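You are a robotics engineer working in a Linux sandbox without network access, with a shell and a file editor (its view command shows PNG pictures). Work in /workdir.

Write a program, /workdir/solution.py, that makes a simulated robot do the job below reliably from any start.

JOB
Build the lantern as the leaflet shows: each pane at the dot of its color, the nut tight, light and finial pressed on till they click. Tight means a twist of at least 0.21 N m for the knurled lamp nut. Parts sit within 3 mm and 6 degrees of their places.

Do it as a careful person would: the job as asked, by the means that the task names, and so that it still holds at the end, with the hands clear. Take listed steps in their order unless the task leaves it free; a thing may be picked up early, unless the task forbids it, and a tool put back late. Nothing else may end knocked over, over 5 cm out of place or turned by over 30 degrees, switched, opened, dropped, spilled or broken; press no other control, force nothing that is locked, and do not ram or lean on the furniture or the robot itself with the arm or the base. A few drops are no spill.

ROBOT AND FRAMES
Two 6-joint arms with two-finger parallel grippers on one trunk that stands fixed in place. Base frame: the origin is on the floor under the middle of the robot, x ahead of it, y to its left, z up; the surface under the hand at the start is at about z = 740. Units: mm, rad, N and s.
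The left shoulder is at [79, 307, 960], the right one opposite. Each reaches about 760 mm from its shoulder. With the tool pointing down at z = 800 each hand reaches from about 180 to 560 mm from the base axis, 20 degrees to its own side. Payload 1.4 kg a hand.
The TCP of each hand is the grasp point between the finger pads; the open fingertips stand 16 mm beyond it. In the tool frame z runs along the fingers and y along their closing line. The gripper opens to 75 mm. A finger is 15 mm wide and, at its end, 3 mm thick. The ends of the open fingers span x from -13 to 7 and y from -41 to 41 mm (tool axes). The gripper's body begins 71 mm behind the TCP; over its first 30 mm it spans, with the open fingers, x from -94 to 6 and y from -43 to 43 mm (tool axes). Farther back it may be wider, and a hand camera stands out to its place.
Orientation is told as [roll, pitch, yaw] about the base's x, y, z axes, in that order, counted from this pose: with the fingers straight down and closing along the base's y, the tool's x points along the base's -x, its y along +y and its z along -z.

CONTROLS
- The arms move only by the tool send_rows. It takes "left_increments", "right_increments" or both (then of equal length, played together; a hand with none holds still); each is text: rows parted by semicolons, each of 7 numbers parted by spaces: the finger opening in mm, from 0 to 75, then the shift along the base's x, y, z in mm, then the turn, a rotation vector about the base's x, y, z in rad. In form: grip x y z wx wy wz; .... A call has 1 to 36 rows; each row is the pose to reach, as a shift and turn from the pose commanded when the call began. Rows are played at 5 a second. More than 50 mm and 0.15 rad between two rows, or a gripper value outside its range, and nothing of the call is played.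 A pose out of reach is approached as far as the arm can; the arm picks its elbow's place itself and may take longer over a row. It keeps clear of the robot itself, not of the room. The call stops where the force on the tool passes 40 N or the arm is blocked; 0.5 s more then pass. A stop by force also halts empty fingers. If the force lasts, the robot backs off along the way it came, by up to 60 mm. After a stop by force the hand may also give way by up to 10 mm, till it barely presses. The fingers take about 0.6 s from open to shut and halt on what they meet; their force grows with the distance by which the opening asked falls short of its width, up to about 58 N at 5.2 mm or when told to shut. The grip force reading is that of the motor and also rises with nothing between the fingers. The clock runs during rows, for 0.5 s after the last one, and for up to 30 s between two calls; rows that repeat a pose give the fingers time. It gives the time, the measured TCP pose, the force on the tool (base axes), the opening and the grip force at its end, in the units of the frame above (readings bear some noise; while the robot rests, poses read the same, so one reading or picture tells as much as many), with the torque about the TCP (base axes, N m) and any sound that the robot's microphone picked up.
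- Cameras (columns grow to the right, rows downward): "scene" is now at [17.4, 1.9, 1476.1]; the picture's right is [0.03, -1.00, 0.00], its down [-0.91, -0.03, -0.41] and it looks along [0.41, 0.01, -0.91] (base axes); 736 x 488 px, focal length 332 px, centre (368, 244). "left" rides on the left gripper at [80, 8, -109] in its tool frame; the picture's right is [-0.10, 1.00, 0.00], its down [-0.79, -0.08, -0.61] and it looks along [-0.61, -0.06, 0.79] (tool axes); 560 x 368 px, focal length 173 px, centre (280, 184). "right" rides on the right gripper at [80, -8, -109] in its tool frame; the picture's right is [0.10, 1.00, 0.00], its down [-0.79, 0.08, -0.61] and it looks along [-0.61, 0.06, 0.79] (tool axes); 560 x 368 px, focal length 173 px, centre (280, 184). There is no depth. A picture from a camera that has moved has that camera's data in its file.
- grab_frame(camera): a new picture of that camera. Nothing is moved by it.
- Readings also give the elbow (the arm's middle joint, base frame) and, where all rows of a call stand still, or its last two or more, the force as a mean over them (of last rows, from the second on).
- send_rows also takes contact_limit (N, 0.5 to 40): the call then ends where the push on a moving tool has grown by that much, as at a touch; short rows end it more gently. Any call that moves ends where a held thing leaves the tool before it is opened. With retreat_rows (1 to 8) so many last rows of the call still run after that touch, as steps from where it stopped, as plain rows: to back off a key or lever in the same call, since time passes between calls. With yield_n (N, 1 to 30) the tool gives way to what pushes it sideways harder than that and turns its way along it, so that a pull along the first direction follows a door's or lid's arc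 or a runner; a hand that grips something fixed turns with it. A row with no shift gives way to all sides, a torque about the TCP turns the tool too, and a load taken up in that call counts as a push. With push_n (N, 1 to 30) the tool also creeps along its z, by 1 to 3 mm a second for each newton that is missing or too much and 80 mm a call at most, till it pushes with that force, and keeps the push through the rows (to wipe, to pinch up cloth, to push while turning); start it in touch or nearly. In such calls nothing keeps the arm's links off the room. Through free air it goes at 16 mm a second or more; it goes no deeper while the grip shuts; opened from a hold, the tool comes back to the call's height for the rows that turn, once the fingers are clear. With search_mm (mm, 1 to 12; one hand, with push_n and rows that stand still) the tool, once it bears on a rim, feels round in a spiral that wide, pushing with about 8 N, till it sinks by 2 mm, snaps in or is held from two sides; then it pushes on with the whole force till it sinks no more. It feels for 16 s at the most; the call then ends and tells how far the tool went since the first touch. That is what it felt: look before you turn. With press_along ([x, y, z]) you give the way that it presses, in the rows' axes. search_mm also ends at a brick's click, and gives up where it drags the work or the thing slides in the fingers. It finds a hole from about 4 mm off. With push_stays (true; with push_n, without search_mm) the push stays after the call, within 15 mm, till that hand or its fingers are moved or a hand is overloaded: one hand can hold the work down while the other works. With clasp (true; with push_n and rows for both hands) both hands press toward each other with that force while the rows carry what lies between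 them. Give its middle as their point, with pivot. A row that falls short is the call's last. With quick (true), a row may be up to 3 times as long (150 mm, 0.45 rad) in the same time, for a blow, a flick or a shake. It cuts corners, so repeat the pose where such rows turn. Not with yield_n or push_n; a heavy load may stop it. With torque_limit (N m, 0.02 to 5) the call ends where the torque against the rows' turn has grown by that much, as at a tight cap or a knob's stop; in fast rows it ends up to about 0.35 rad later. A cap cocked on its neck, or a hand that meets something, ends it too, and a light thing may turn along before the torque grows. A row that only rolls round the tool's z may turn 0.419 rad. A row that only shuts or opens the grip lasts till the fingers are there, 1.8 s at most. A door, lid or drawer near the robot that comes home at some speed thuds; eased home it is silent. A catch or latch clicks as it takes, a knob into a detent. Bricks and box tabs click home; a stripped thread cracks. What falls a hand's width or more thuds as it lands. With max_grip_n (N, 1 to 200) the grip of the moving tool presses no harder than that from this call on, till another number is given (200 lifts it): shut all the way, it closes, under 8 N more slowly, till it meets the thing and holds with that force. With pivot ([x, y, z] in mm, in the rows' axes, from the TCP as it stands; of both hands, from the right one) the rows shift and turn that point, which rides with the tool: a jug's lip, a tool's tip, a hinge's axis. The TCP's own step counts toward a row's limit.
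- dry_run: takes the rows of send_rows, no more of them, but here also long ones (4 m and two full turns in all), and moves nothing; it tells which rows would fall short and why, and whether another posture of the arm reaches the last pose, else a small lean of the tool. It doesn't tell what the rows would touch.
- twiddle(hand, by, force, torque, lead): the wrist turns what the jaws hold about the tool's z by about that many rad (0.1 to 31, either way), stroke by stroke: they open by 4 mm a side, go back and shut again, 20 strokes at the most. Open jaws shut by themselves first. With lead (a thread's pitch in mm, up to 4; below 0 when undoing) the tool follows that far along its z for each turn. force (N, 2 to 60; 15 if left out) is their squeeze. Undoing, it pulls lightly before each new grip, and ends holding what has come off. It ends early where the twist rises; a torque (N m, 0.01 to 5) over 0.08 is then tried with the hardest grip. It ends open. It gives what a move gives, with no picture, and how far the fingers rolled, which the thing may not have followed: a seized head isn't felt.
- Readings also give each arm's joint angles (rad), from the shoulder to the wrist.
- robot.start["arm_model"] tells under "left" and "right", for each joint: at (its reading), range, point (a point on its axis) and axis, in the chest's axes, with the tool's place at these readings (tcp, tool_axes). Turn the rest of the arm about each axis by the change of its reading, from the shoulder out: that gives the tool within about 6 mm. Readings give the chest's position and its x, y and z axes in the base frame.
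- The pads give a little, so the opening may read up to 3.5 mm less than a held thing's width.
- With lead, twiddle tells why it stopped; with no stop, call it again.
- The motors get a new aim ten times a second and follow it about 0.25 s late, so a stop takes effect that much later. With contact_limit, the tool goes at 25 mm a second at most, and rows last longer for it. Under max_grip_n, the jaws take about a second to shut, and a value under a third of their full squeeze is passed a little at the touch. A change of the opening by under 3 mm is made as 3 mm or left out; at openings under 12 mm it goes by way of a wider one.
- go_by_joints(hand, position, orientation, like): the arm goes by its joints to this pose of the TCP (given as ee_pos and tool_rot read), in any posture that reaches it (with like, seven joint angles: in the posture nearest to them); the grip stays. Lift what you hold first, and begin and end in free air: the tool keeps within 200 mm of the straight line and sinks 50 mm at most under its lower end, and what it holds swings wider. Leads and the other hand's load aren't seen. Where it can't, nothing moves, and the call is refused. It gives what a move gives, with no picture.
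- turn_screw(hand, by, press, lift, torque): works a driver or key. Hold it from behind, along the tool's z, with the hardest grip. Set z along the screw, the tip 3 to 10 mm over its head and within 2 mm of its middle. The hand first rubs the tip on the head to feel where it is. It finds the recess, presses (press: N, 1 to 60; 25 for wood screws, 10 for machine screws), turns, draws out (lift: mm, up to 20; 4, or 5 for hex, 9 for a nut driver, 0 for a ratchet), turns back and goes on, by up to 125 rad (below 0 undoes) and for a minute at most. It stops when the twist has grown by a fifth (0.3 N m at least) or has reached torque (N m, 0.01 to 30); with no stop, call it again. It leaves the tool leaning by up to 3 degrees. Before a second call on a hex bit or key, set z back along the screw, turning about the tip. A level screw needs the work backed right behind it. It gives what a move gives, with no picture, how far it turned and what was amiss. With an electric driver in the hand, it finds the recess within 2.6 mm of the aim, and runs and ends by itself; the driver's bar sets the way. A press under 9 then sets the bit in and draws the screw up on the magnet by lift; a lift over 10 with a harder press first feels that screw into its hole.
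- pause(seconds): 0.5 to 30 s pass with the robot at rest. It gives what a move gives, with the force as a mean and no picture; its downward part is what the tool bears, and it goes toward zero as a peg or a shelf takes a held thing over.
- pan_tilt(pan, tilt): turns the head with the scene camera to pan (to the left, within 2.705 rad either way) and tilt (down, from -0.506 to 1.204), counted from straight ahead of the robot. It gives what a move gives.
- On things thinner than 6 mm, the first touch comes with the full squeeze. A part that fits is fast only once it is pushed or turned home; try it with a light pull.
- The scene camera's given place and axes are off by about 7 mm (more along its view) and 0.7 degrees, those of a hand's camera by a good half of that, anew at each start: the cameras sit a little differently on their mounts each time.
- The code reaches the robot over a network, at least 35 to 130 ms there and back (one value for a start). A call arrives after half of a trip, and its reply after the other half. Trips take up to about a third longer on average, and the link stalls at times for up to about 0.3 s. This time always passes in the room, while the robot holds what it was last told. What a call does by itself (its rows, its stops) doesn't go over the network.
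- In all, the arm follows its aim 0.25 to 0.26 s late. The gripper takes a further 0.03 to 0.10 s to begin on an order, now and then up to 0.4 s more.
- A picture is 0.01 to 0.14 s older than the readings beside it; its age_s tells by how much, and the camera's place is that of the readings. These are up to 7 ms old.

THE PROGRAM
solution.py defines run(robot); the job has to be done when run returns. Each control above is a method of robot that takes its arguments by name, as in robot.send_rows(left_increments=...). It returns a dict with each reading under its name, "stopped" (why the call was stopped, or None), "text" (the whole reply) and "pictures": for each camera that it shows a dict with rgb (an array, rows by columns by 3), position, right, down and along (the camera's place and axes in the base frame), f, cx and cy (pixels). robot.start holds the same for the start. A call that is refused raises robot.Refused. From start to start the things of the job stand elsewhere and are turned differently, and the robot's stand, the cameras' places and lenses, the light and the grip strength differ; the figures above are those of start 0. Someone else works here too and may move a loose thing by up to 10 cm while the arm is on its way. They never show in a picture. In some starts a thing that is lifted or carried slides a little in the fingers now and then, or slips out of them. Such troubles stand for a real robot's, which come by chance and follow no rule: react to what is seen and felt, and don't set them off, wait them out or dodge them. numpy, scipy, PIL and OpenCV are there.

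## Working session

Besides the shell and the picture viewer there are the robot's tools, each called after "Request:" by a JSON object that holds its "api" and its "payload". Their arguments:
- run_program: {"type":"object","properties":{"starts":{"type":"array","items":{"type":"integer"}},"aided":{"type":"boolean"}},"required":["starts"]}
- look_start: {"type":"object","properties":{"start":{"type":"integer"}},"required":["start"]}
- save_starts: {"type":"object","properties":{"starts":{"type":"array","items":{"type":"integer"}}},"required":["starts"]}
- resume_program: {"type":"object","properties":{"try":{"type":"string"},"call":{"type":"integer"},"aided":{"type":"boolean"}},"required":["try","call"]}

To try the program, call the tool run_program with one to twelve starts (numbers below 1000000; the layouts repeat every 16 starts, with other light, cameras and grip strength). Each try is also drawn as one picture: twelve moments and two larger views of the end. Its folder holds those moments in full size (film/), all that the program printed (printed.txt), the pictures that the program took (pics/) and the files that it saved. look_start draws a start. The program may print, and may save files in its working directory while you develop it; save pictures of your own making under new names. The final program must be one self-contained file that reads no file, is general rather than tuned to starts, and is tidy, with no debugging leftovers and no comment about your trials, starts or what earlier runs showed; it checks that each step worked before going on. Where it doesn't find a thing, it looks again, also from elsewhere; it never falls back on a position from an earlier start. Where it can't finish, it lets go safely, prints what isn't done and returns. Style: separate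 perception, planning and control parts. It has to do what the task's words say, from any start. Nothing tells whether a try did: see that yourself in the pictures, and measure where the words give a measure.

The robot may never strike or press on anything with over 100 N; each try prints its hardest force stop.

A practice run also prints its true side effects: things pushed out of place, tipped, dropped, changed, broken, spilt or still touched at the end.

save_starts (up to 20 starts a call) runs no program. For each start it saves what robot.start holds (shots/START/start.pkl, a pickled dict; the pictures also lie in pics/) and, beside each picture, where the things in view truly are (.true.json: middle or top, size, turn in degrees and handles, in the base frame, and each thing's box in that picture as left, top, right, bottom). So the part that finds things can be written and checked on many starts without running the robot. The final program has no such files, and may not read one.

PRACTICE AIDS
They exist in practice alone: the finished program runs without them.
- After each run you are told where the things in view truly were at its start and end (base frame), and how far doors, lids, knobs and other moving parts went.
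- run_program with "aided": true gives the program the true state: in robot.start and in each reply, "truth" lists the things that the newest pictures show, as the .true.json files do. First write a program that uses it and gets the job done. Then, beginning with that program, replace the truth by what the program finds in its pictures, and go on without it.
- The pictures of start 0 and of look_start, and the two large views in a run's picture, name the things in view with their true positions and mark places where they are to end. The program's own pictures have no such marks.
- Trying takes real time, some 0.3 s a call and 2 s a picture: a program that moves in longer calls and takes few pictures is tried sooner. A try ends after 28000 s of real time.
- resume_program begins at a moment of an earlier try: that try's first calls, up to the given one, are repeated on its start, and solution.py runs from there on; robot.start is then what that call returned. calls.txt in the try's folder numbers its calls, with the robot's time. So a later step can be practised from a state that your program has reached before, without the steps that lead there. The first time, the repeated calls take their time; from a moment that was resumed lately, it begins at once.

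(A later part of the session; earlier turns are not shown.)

View /workdir/tmp/a.png

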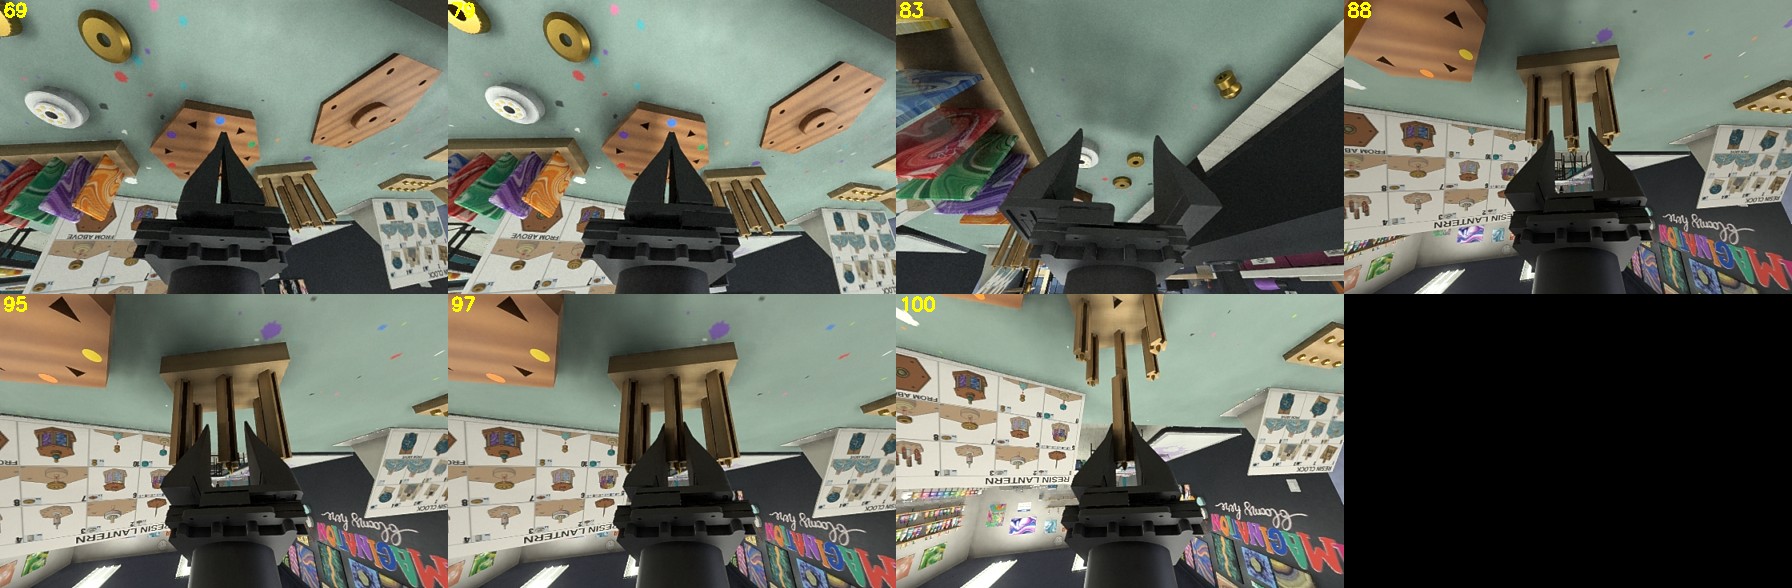

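```bash
cd /workdir; ls; ls dev runs; wc -l dev/*.py; cat dev/p1_geom.py
```

```text
dev
pics
runs
shots
solution.py
start0
tmp
dev:
__pycache__
geo.py
kin.py
lib.py
load.py
mont.py
p1_geom.py
p2_arm.py
p3_vision.py
p4_parts.py
p7_control.py
rec.py
rig.py
x1.py

runs:
002_start5
003_start3
003_start5
004_start0
004_start1
004_start14
004_start3
004_start5
004_start8
005_start0
006_start0
007_start0
008_start0
009_start0
   71 dev/geo.py
   41 dev/kin.py
    3 dev/lib.py
    5 dev/load.py
   19 dev/mont.py
  216 dev/p1_geom.py
  194 dev/p2_arm.py
  156 dev/p3_vision.py
   77 dev/p4_parts.py
  116 dev/p7_control.py
   28 dev/rec.py
   57 dev/rig.py
   59 dev/x1.py
 1042 total
import functools
import itertools
import math

import cv2
import numpy as np
from scipy.spatial import ConvexHull
from scipy.spatial.transform import Rotation

cv2.setNumThreads(1)


# =============================================================================
# Geometry. Poses are 4x4 matrices; lengths are mm, angles rad.
# =============================================================================

UP = np.array([0.0, 0.0, 1.0])
DEG = math.pi / 180


def rotation(vector):
    return cv2.Rodrigues(np.asarray(vector, float).reshape(3, 1))[0]


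def rotation_vector(matrix):
    return Rotation.from_matrix(matrix[:3, :3]).as_rotvec()


def frame(position=(0, 0, 0), turn=(0, 0, 0)):
    """A pose from a position and either a rotation vector or a matrix."""
    turn = np.asarray(turn, float)
    pose = np.eye(4)
    pose[:3, :3] = turn if turn.ndim == 2 else rotation(turn)
    pose[:3, 3] = position
    return pose


def upright(position, yaw=0.0):
    return frame(position, (0, 0, yaw))


def inverse(pose):
    return frame(-pose[:3, :3].T @ pose[:3, 3], pose[:3, :3].T)


def apply(pose, points):
    return np.asarray(points, float) @ pose[:3, :3].T + pose[:3, 3]


def shifted(pose, shift):
    return frame(pose[:3, 3] + shift, pose[:3, :3])


def nudged(pose, step):
    """The pose shifted and turned about its origin, both in the outer axes."""
    return frame(pose[:3, 3] + step[:3], rotation(step[3:6]) @ pose[:3, :3])


def turned_about(pose, point, turn):
    spin = rotation(turn)
    return frame(point - spin @ point, spin) @ pose


def difference(target, pose):
    """The step that nudges pose onto target."""
    return np.r_[target[:3, 3] - pose[:3, 3], rotation_vector(target[:3, :3] @ pose[:3, :3].T)]


def straight_line(start, end, spacing=5.0):
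    """Poses from start to end, both included."""
    step = difference(end, start)
    count = math.ceil(max(length(step[:3]), 150 * length(step[3:]), 1e-6) / spacing)
    return np.array([nudged(start, step * k / count) for k in range(count + 1)])


def unit(vector):
    vector = np.asarray(vector, float)
    return vector / np.maximum(np.linalg.norm(vector, axis=-1, keepdims=True), 1e-9)


def length(vector):
    return float(np.linalg.norm(vector))


def heading(angle):
    return np.array([math.cos(angle), math.sin(angle), 0.0])


def azimuth(vector):
    return math.atan2(vector[1], vector[0])


def wrap(angle, period=2 * math.pi):
    return (angle + period / 2) % period - period / 2


def yaw_of(pose):
    return azimuth(pose[:3, 0])


def lean_of(pose):
    return math.acos(np.clip(pose[2, 2], -1, 1))


def regular_polygon(radius, sides, phase=0.0, centre=(0, 0)):
    angles = phase + np.arange(sides) * 2 * math.pi / sides
    return np.c_[np.cos(angles), np.sin(angles)] * radius + centre[:2]


def at_height(outline, z):
    return np.c_[outline, np.full(len(outline), float(z))]


def nearest_rotation(matrix):
    u, _, vt = np.linalg.svd(matrix)
    return u @ vt


class Shape:
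    """A rigid thing: convex solids that hide and collide, and edges that show in pictures."""

    FACES = 20

    def __init__(self):
        self.points = np.zeros((0, 3))
        self.tangents = np.zeros((0, 3))
        self.solids = np.zeros((0, self.FACES, 4))
        self.corners = np.zeros((0, 3))
        self.cones = []

    def line(self, a, b, spacing=3.0):
        a, b = np.asarray(a, float), np.asarray(b, float)
        count = max(1, round(length(b - a) / spacing) - 1)
        along = np.arange(1, count + 1)[:, None] / (count + 1)
        return self._edge(a + along * (b - a), np.tile(unit(b - a), (count, 1)))

    def loop(self, corners, spacing=3.0):
        for a, b in zip(corners, np.roll(corners, -1, axis=0)):
            self.line(a, b, spacing)
        return self

    def circle(self, centre, radius, spacing=3.0):
        ring = at_height(regular_polygon(1.0, max(12, round(2 * math.pi * radius / spacing))), 0)
        return self._edge(ring * radius + centre, np.cross(UP, ring))

    def solid(self, corners):
        planes = np.unique(ConvexHull(corners).equations.round(5), axis=0)
        padded = np.tile([0.0, 0.0, 0.0, -1e6], (self.FACES, 1))
        padded[:len(planes)] = planes
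        self.solids = np.concatenate([self.solids, padded[None]])
        self.corners = np.vstack([self.corners, corners])
        return self

    def box(self, low, high):
        return self.solid(np.array(list(itertools.product(*zip(low, high))), float))

    def prism(self, outline, low, high, spacing=None):
        """An upright convex prism; its edges are used only if they are given a spacing."""
        bottom, top = at_height(outline, low), at_height(outline, high)
        if spacing:
            self.loop(bottom, spacing).loop(top, spacing)
            for a, b in zip(bottom, top):
                self.line(a, b, spacing)
        return self.solid(np.vstack([bottom, top]))

    def lathe(self, profile, spacing=3.0, centre=(0, 0), rims=True):
        """A body of revolution about z, from (radius, height) pairs going upward."""
        for (r0, z0), (r1, z1) in zip(profile, profile[1:]):
            if z1 > z0:
                self.cones.append((np.array([*centre, 0.0]), r0, z0, r1, z1, spacing))
                self.solid(np.vstack([at_height(regular_polygon(r, 16, centre=centre), z)
                                      for r, z in ((r0, z0), (r1, z1))]))
        for radius, z in profile if rims else ():
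            if radius > 2:
                self.circle((*centre, z), radius, spacing)
        return self

    def _edge(self, points, tangents):
        self.points = np.vstack([self.points, points])
        self.tangents = np.vstack([self.tangents, tangents])
        return self

    def edges_from(self, eye):
        """Points and tangents of the edges and contours seen from eye (own axes)."""
        points, tangents = [self.points], [self.tangents]
        for centre, r0, z0, r1, z1, spacing in self.cones:
            x, y, z = eye - centre
            cosine = (r0 + (r1 - r0) * (z - z0) / (z1 - z0)) / max(math.hypot(x, y), 1e-6)
            if abs(cosine) < 0.98:
                count = max(1, round(math.hypot(r1 - r0, z1 - z0) / spacing))
                along = (np.arange(count)[:, None] + 0.5) / count
                for side in (-1, 1):
                    out = heading(math.atan2(y, x) + side * math.acos(cosine))
                    a, b = centre + out * r0 + UP * z0, centre + out * r1 + UP * z1
                    points.append(a + along * (b - a))
                    tangents.append(np.tile(unit(b - a), (count, 1)))
        points, tangents = np.vstack(points), np.vstack(tangents)
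        seen = ~self.hides(points, eye, -0.1)
        return points[seen], tangents[seen]

    def hides(self, points, eye, margin):
        """Which points lie behind or inside the solids, grown by margin, as seen from eye."""
        if not len(self.solids) or not len(points):
            return np.zeros(len(points), bool)
        normals, offsets = self.solids[..., :3], self.solids[..., 3] - margin
        start = normals @ points.T + offsets[..., None]
        change = (normals @ eye + offsets)[..., None] - start
        change[np.abs(change) < 1e-9] = 1e-9
        crossing = -start / change
        enter = np.where(change < 0, crossing, 0.0).max(axis=1)
        leave = np.where(change > 0, crossing, 1.0).min(axis=1)
        return (np.maximum(enter, 0) < np.minimum(leave, 1)).any(axis=0)

    def clearance(self, points):
        """A lower bound of each point's distance from the solids."""
        return (self.solids[..., :3] @ points.T + self.solids[..., 3:]).max(axis=1).min(axis=0)
```

```bash
cd /workdir; cat dev/p2_arm.py dev/p3_vision.py
```

```text
# =============================================================================
# Model of the robot. Its joints are turn, shoulder, elbow, wrist pitch, wrist yaw and roll.
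# =============================================================================

SIDES = {"left": 1, "right": -1}
TOOL_DOWN = np.diag([-1.0, 1.0, -1.0])


def tool_pose(position, yaw=0.0, tilt=0.0):
    """The tool with its closing line level, pointing down and tilted toward the heading yaw."""
    return frame(position, rotation(UP * yaw) @ rotation((0, -tilt, 0)) @ TOOL_DOWN)


class Linkage:
    """Closed-form kinematics of one arm; every method takes stacks of poses or joints."""

    SHOULDER_OUT, UPPER, FORE, WRIST = 20.0, 264.0, (-60.0, 245.0), 74.0
    WRIST_TO_TCP = np.array([44.0, 0.0, 166.4])
    LOW = np.array([-2.55, -1.536, 0.035, -1.536, -1.536, -2.059])
    HIGH = np.array([2.55, 2.059, 3.054, 1.536, 1.536, 2.059])

    def __init__(self, side, chest):
        self.root = np.asarray(chest, float) + (60.0, 300.0 * side, 0.0)

    def joints(self, poses, offsets=0.0):
        """Joint angles, and how far (rad) they are from the nearest limit; below 0 out of reach."""
        axes = poses[..., :3, :3]
        wrist = poses[..., :3, 3] - axes @ self.WRIST_TO_TCP - self.root
        turn = np.arctan2(wrist[..., 1], wrist[..., 0])
        out = np.stack([np.cos(turn), np.sin(turn), np.zeros_like(turn)], axis=-1)
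        along = axes[..., 2]
        pitch = np.arctan2((along * out).sum(axis=-1), along[..., 2])
        pitch = np.where(pitch < -0.5, pitch + 2 * math.pi, pitch)
        yaw = np.arcsin(np.clip(np.cross(out, along)[..., 2], -1, 1))
        across = out * np.cos(pitch)[..., None] - UP * np.sin(pitch)[..., None]
        roll = np.arctan2(-(across * axes[..., 1]).sum(axis=-1), (across * axes[..., 0]).sum(axis=-1))
        u = np.hypot(wrist[..., 0], wrist[..., 1]) - self.SHOULDER_OUT - self.WRIST * np.sin(pitch)
        z = wrist[..., 2] - self.WRIST * np.cos(pitch)
        fore = math.hypot(*self.FORE)
        cosine = (u * u + z * z - self.UPPER ** 2 - fore ** 2) / (2 * self.UPPER * fore)
        bend = np.arccos(np.clip(cosine, -1, 1))
        shoulder = np.arctan2(u, z) - np.arctan2(fore * np.sin(bend), self.UPPER + fore * np.cos(bend))
        elbow = bend - math.atan2(*self.FORE)
        angles = np.stack([turn, shoulder, elbow, pitch - shoulder - elbow, yaw, roll], axis=-1) - offsets
        margin = np.minimum(angles - self.LOW, self.HIGH - angles).min(axis=-1)
        return angles, np.minimum(margin, np.minimum(bend - 0.3, (1 - cosine) * 4))

    def chain(self, angles):
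        """The tool's pose, and each joint's axis and a point on it."""
        turn, shoulder, elbow, wrist, yaw, roll = np.moveaxis(np.asarray(angles, float), -1, 0)[..., None]
        out = np.concatenate([np.cos(turn), np.sin(turn), np.zeros_like(turn)], axis=-1)
        side = np.cross(UP, out)

        def pitched(angle):
            return out * np.cos(angle) - UP * np.sin(angle), out * np.sin(angle) + UP * np.cos(angle)

        points = [self.root + 0 * out, self.root + self.SHOULDER_OUT * out]
        points.append(points[-1] + self.UPPER * pitched(shoulder)[1])
        across, along = pitched(shoulder + elbow)
        points.append(points[-1] + self.FORE[0] * across + self.FORE[1] * along)
        across, along = pitched(shoulder + elbow + wrist)
        points += [points[-1] + self.WRIST * along] * 2
        z = along * np.cos(yaw) + side * np.sin(yaw)
        x = across * np.cos(roll) + np.cross(z, across) * np.sin(roll)
        poses = np.zeros(x.shape[:-1] + (4, 4))
        poses[..., :3, :3] = np.stack([x, np.cross(z, x), z], axis=-1)
        poses[..., :3, 3] = points[-1] + poses[..., :3, :3] @ self.WRIST_TO_TCP
        poses[..., 3, 3] = 1
        return poses, np.stack([UP + 0 * out, side, side, side, -across, z], axis=-2), np.stack(points, axis=-2)


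class Calibration:
    """Where hand and camera truly are, given the readings; learnt from sightings of the base.

    Its values are six joint offsets, six joints' give under the arm's weight (rad per N m),
    the error of the camera's mount and the error of the arm's root.
    """

    MOUNTS = {1: frame((80, 7.7, -108.6), (-0.49664, -0.54734, 1.6017)),
              -1: frame((80, -7.7, -108.6), (-0.53356, -0.48354, 1.41522))}
    GIVE = np.array([0.0, 0.03, 0.06, 0.35, 0.7, 0.3]) * DEG
    SPREAD = np.r_[np.array([0.6, 0.6, 0.6, 2.5, 2.5, 2.5, 0.01, 0.03, 0.04, 0.15, 0.2, 0.2]) * DEG,
                   2.2, 2.2, 4.0, 0.004, 0.004, 0.004, 15, 15, 10, 0.01, 0.012, 0.015]
    NOISE = np.array([0.5, 0.5, 0.5, 0.002, 0.002, 0.002])

    def __init__(self, side, chest):
        self.side, self.linkage = side, Linkage(side, chest)
        self.values = np.zeros(len(self.SPREAD))
        self.whitening = np.diag(1 / self.SPREAD)
        self.expected = self.values.copy()
        self.sightings = []

    def mount(self, values=None):
        values = self.values if values is None else values
        return self.MOUNTS[self.side] @ frame(values[12:15], values[15:18])

    def _root(self, values):
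        return shifted(turned_about(np.eye(4), self.linkage.root, values[21:24]), values[18:21])

    def _weight_torques(self, angles):
        tool, axes, points = self.linkage.chain(angles)
        gripper = tool[..., :3, 3] + tool[..., :3, :3] @ (-40.0, 0.0, -95.0)
        centres = np.concatenate([(points[..., :5, :] + points[..., 1:, :]) / 2, gripper[..., None, :]], axis=-2)
        weights = np.triu(np.tile([0.0, 1.4, 1.0, 0.45, 0.4, 0.7], (6, 1))) * 9.81e-3
        levers = weights @ centres - weights.sum(axis=1)[:, None] * points
        return (axes * np.cross(UP, levers)).sum(axis=-1)

    def chain(self, angles, values=None):
        """The true pose of the tool and places of the joints at these joint readings."""
        values = self.values if values is None else values
        bent = angles + values[:6] + (self.GIVE + values[6:12]) * self._weight_torques(angles)
        tool, _, points = self.linkage.chain(bent)
        root = self._root(values)
        return root @ tool, apply(root, points)

    def tool(self, angles):
        return self.chain(angles)[0]

    def joints(self, poses):
        """The joint readings that bring the tool to these true poses, and their margins."""
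        angles, margin = self.linkage.joints(inverse(self._root(self.values)) @ poses, self.values[:6])
        return angles - (self.GIVE + self.values[6:12]) * self._weight_torques(angles), margin

    def set_mount(self, values, covariance):
        floor = np.diag([0.3, 0.3, 0.5, 0.002, 0.002, 0.002]) ** 2
        self.values[12:18] = self.expected[12:18] = values
        self.whitening[12:18, 12:18] = np.linalg.cholesky(np.linalg.inv(covariance + floor)).T

    def learn(self, angles, seen, true):
        """Take in that a thing at the pose true was seen at the pose seen in the camera."""
        self.sightings.append((angles, inverse(seen), true))
        angles, back, true = (np.array(column) for column in zip(*self.sightings))

        def misses(values):
            error = np.linalg.inv(true) @ self.chain(angles, values)[0] @ self.mount(values) @ np.linalg.inv(back)
            return np.c_[error[:, :3, 3], Rotation.from_matrix(error[:, :3, :3]).as_rotvec()] / self.NOISE

        for _ in range(2):
            miss = misses(self.values)
            weights = 1 / np.sqrt(1 + (miss ** 2).sum(axis=1, keepdims=True) / 30)
            slopes = np.column_stack([((misses(self.values + step) - miss) * weights).ravel() / step.max()
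                                      for step in np.diag(self.SPREAD * 1e-3)])
            wanted = np.r_[-(miss * weights).ravel(), self.whitening @ (self.expected - self.values)]
            self.values += np.linalg.lstsq(np.vstack([slopes, self.whitening]) * self.SPREAD, wanted,
                                           rcond=None)[0] * self.SPREAD


class Hand:
    """The gripper's form in the tool's axes."""

    OPEN = 75.0
    LEVELS = np.array([16, 8, 0, -10, -25, -40, -53])
    THICKNESS = {-1: np.array([2.4, 3.9, 5.3, 7.0, 13.1, 19.4, 24.8]),
                 1: np.array([2.2, 3.9, 5.5, 7.6, 14.4, 21.4, 25.6])}
    NEAR_EDGE = {-1: 6.0 + (16 - LEVELS) * 0.0014, 1: 6.0 - (16 - LEVELS) * 0.027}
    FAR_EDGE = np.array([-6.6, -13.0, -19.8, -27.7, -39.9, -52.0, -63.0])

    @classmethod
    @functools.lru_cache(maxsize=64)
    def shape(cls, side, gap):
        """Solids that hide things, and the fingers' outline as the hand's own camera sees it."""
        shape = Shape()
        for finger in (-1, 1):
            way = finger * side
            back = np.c_[cls.NEAR_EDGE[finger], way * (gap / 2 + cls.THICKNESS[finger]), cls.LEVELS]
            face = np.c_[cls.NEAR_EDGE[finger], np.full(7, way * gap / 2), cls.LEVELS]
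            far = np.c_[cls.FAR_EDGE, way * (gap / 2 + np.maximum(0, -cls.LEVELS) * 0.04), cls.LEVELS]
            for levels in ([0, 3], [3, 6]):
                shape.solid(np.vstack([back[levels], face[levels], far[levels]]))
            for k in range(6):
                shape.line(back[k], back[k + 1], 2.0)
            for k in range(4):
                shape.line(far[k], far[k + 1], 2.0)
            shape.line(face[0], back[0], 0.6)
        reach = max(43.0, gap / 2 + 27)
        shape.box((-76, -reach, -72), (9, reach, -53)).box((-94, -45, -101), (7, 45, -71))
        return shape.lathe([(33, -200), (33, -101)], centre=(-44, 0), rims=False)

    @classmethod
    @functools.lru_cache(maxsize=64)
    def balls(cls, gap):
        """Balls (x, y, z, radius) that fill the hand."""
        balls = []
        for z, count in ((14.5, 3), (8, 3), (0, 4), (-9, 4), (-19, 4), (-31, 4), (-45, 3), (-60, 3)):
            radius = np.interp(-z, -cls.LEVELS, cls.THICKNESS[1]) / 2 + 0.5
            for x in np.linspace(7 - radius, np.interp(-z, -cls.LEVELS, cls.FAR_EDGE) + radius, count):
                balls += [(x, way * (gap / 2 + radius - 0.5), z, radius) for way in (-1, 1)]
        balls += [(x, y, -64, 12) for x in (-62, -34, -5) for y in (-32, -11, 11, 32)]
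        balls += [(x, y, -85, 17) for x in (-80, -56, -32, -8) for y in (-30, -10, 10, 30)]
        balls += [(-44, 0, z, 35) for z in (-115, -140)]
        balls += [(x, 0, -122, 12) for x in (5, 25, 45, 65)] + [(85, y, -116, 16) for y in (-7, 7)]
        return np.array(balls, float)


# =============================================================================
# Perception, part 1: pictures, and fitting shapes to their edges.
# =============================================================================

class View:
    """A picture, with its lens and the best known pose of its camera (right, down, along)."""

    OPPONENT = np.array([[0.3, 0.55, 0.15], [0.75, -0.75, 0.0], [0.3, 0.3, -0.6]], np.float32)
    BINS = 12

    def __init__(self, picture):
        self.rgb = np.asarray(picture["rgb"], np.float32)
        self.focal = float(picture["f"])
        self.centre = np.array([picture["cx"], picture["cy"]]) - 0.5
        axes = np.column_stack([picture["right"], picture["down"], picture["along"]])
        self.told = frame(picture["position"], nearest_rotation(axes))
        self.pose = self.told
        self.size = np.array(self.rgb.shape[1::-1])
        self.gain = 120.0 / max(np.percentile(self.rgb[::4, ::4, 1], 70), 20.0)
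        self.image = cv2.GaussianBlur(self.rgb @ self.OPPONENT.T * np.float32(self.gain), (0, 0), 0.5)
        self.blockers = []
        self._strength = None

    def pixels(self, local):
        return local[..., :2] / np.maximum(local[..., 2:], 1.0) * self.focal + self.centre

    def project(self, points):
        return self.pixels(apply(inverse(self.pose), points))

    def rays(self, pixels):
        slope = (np.asarray(pixels, float) - self.centre) / self.focal
        return np.concatenate([slope, np.ones_like(slope[..., :1])], axis=-1) @ self.pose[:3, :3].T

    def on_plane(self, pixels, z):
        rays = self.rays(pixels)
        return self.pose[:3, 3] + rays * (z - self.pose[2, 3]) / np.minimum(rays[..., 2:], -1e-3)

    def inside(self, pixels, border=3):
        return np.all((pixels > border) & (pixels < self.size - 1 - border), axis=-1)

    def sample(self, image, pixels):
        grid = np.asarray(pixels, np.float32).reshape(-1, pixels.shape[-2], 2)
        values = cv2.remap(image, grid, None, cv2.INTER_LINEAR, borderMode=cv2.BORDER_REPLICATE)
        return values.reshape(pixels.shape[:-1] + image.shape[2:])

    def blocked(self, local):
        """Which points (camera axes) are out of the picture or behind the robot's own hands."""
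        hidden = ~self.inside(self.pixels(local)) | (local[:, 2] < 15)
        for shape, in_camera, margin in self.blockers:
            back = inverse(in_camera)
            hidden |= shape.hides(apply(back, local), back[:3, 3], margin)
        return hidden

    def edges(self, shape, in_camera, others=()):
        """The shape's visible edge points and tangents; others are (shape, pose in camera)."""
        points, tangents = shape.edges_from(inverse(in_camera)[:3, 3])
        local = apply(in_camera, points)
        seen = ~self.blocked(local)
        for other, other_in_camera in others:
            back = inverse(other_in_camera)
            seen[seen] = ~other.hides(apply(back, local[seen]), back[:3, 3], 0.8)
        return points[seen], tangents[seen]

    def normals(self, local, tangents):
        along = tangents[..., :2] * local[..., 2:] - local[..., :2] * tangents[..., 2:]
        return unit(along[..., ::-1] * [-1, 1])

    def find_edges(self, pixels, normals, reach):
        """Offsets along the normals to the likeliest edges, and how clear each is (0 to 1)."""
        steps = np.arange(-math.ceil(reach * 2) - 2, math.ceil(reach * 2) + 3) * 0.5
        across = pixels[:, None] + normals[:, None] * steps[:, None]
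        side = (normals[:, ::-1] * [0.7, -0.7])[:, None]
        profile = sum(self.sample(self.image, across + side * k) for k in (-1, 0, 1)) / 3
        slope = np.linalg.norm(profile[:, 2:] - profile[:, :-2], axis=2)
        before, here, after = slope[:, :-2], slope[:, 1:-1], slope[:, 2:]
        offsets = steps[2:-2] + 0.25 * (before - after) / np.minimum(before + after - 2 * here, -1e-3)
        clarity = np.where((here >= before) & (here > after), here ** 2 / (here ** 2 + 10.0 ** 2), 0)
        best = np.argmax(clarity * here ** 0.25 * np.exp(-(steps[2:-2] / reach) ** 2), axis=1)
        rows = np.arange(len(pixels))
        return np.clip(offsets[rows, best], -reach - 1, reach + 1), clarity[rows, best]

    @property
    def strength(self):
        """For each edge direction, a map of how well an edge of that direction shows."""
        if self._strength is None:
            gx = cv2.Sobel(self.image, cv2.CV_32F, 1, 0, scale=1 / 8)
            gy = cv2.Sobel(self.image, cv2.CV_32F, 0, 1, scale=1 / 8)
            ones = np.ones(3, np.float32)
            xx, yy, xy = (gx * gx) @ ones, (gy * gy) @ ones, (gx * gy) @ ones
            scale = 1 / (xx + yy + 7.0 ** 2)
            cosine, sine = (xx - yy) * scale, 2 * xy * scale
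            self._strength = np.stack([
                cv2.GaussianBlur(cosine * math.cos(a) + sine * math.sin(a), (0, 0), 0.8)
                for a in np.arange(self.BINS) * 2 * math.pi / self.BINS])
        return self._strength

    def match(self, points, tangents, in_camera):
        """Mean edge strength under the given edge points, for each of many poses (n x 4 x 4)."""
        axes = in_camera[:, :3, :3].transpose(0, 2, 1)
        local = points @ axes + in_camera[:, None, :3, 3]
        normals = self.normals(local, tangents @ axes)
        bins = np.rint(np.arctan2(normals[..., 1], normals[..., 0]) * self.BINS / math.pi).astype(int)
        pixels = np.clip(np.rint(self.pixels(local)).astype(int), 0, self.size - 1)
        return self.strength[bins % self.BINS, pixels[..., 1], pixels[..., 0]].mean(axis=1)


class Fit:
    """The outcome of fit_edges: parameters, their covariance, and per sighting its support."""

    def __init__(self, values, covariance, support, counts):
        self.values, self.covariance = values, covariance
        self.support, self.counts = support, counts
        self.spread = np.sqrt(np.diag(covariance))


def fit_edges(sightings, poses, spread, start=None, reaches=(4, 2.5, 1.5, 1.2)):
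    """Adjust parameters till the shapes' edges lie on edges in the pictures.

    sightings are (view, shape, others), where others are (shape, pose in the base frame) that
    may hide it; poses(values) gives each sighting's pose in its camera; spread is the prior
    standard deviation of each parameter about zero.
    """
    spread = np.asarray(spread, float)
    values = np.zeros(len(spread)) if start is None else np.array(start, float)
    pixel_noise = 0.6
    for reach in reaches:
        found = []
        for (view, shape, others), in_camera in zip(sightings, poses(values)):
            back = inverse(view.pose)
            points, tangents = view.edges(shape, in_camera, [(s, back @ p) for s, p in others])
            local = apply(in_camera, points)
            pixels, normals = view.pixels(local), view.normals(local, tangents @ in_camera[:3, :3].T)
            offsets, clarity = view.find_edges(pixels, normals, reach) if len(points) else ([], [])
            found.append((view, points, normals, (pixels * normals).sum(axis=1) + offsets, clarity))

        def misses(trial):
            return np.concatenate([
                (view.pixels(apply(in_camera, points)) * normals).sum(axis=1) - lines
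                for (view, points, normals, lines, _), in_camera in zip(found, poses(trial))])

        clarity = np.concatenate([entry[4] for entry in found])
        miss = misses(values)
        slopes = np.column_stack([(misses(values + step) - miss) / 1e-3 for step in np.diag(spread * 1e-3)])
        scaled = values / spread
        for width in (0.5 * reach, 0.35 * reach, 0.3 * reach):
            weights = clarity / (1 + (miss / width) ** 2) ** 2 / pixel_noise ** 2
            information = slopes.T @ (slopes * weights[:, None]) + np.eye(len(spread))
            step = -np.linalg.solve(information, slopes.T @ (weights * miss) + scaled)
            scaled, miss = scaled + step, miss + slopes @ step
        values = scaled * spread
    counts = [len(entry[1]) for entry in found]
    hits = np.split(clarity * (np.abs(miss) < 0.7), np.cumsum(counts)[:-1])
    return Fit(values, np.linalg.inv(information) * np.outer(spread, spread),
               [float(h.mean()) if len(h) else 0.0 for h in hits], counts)
```

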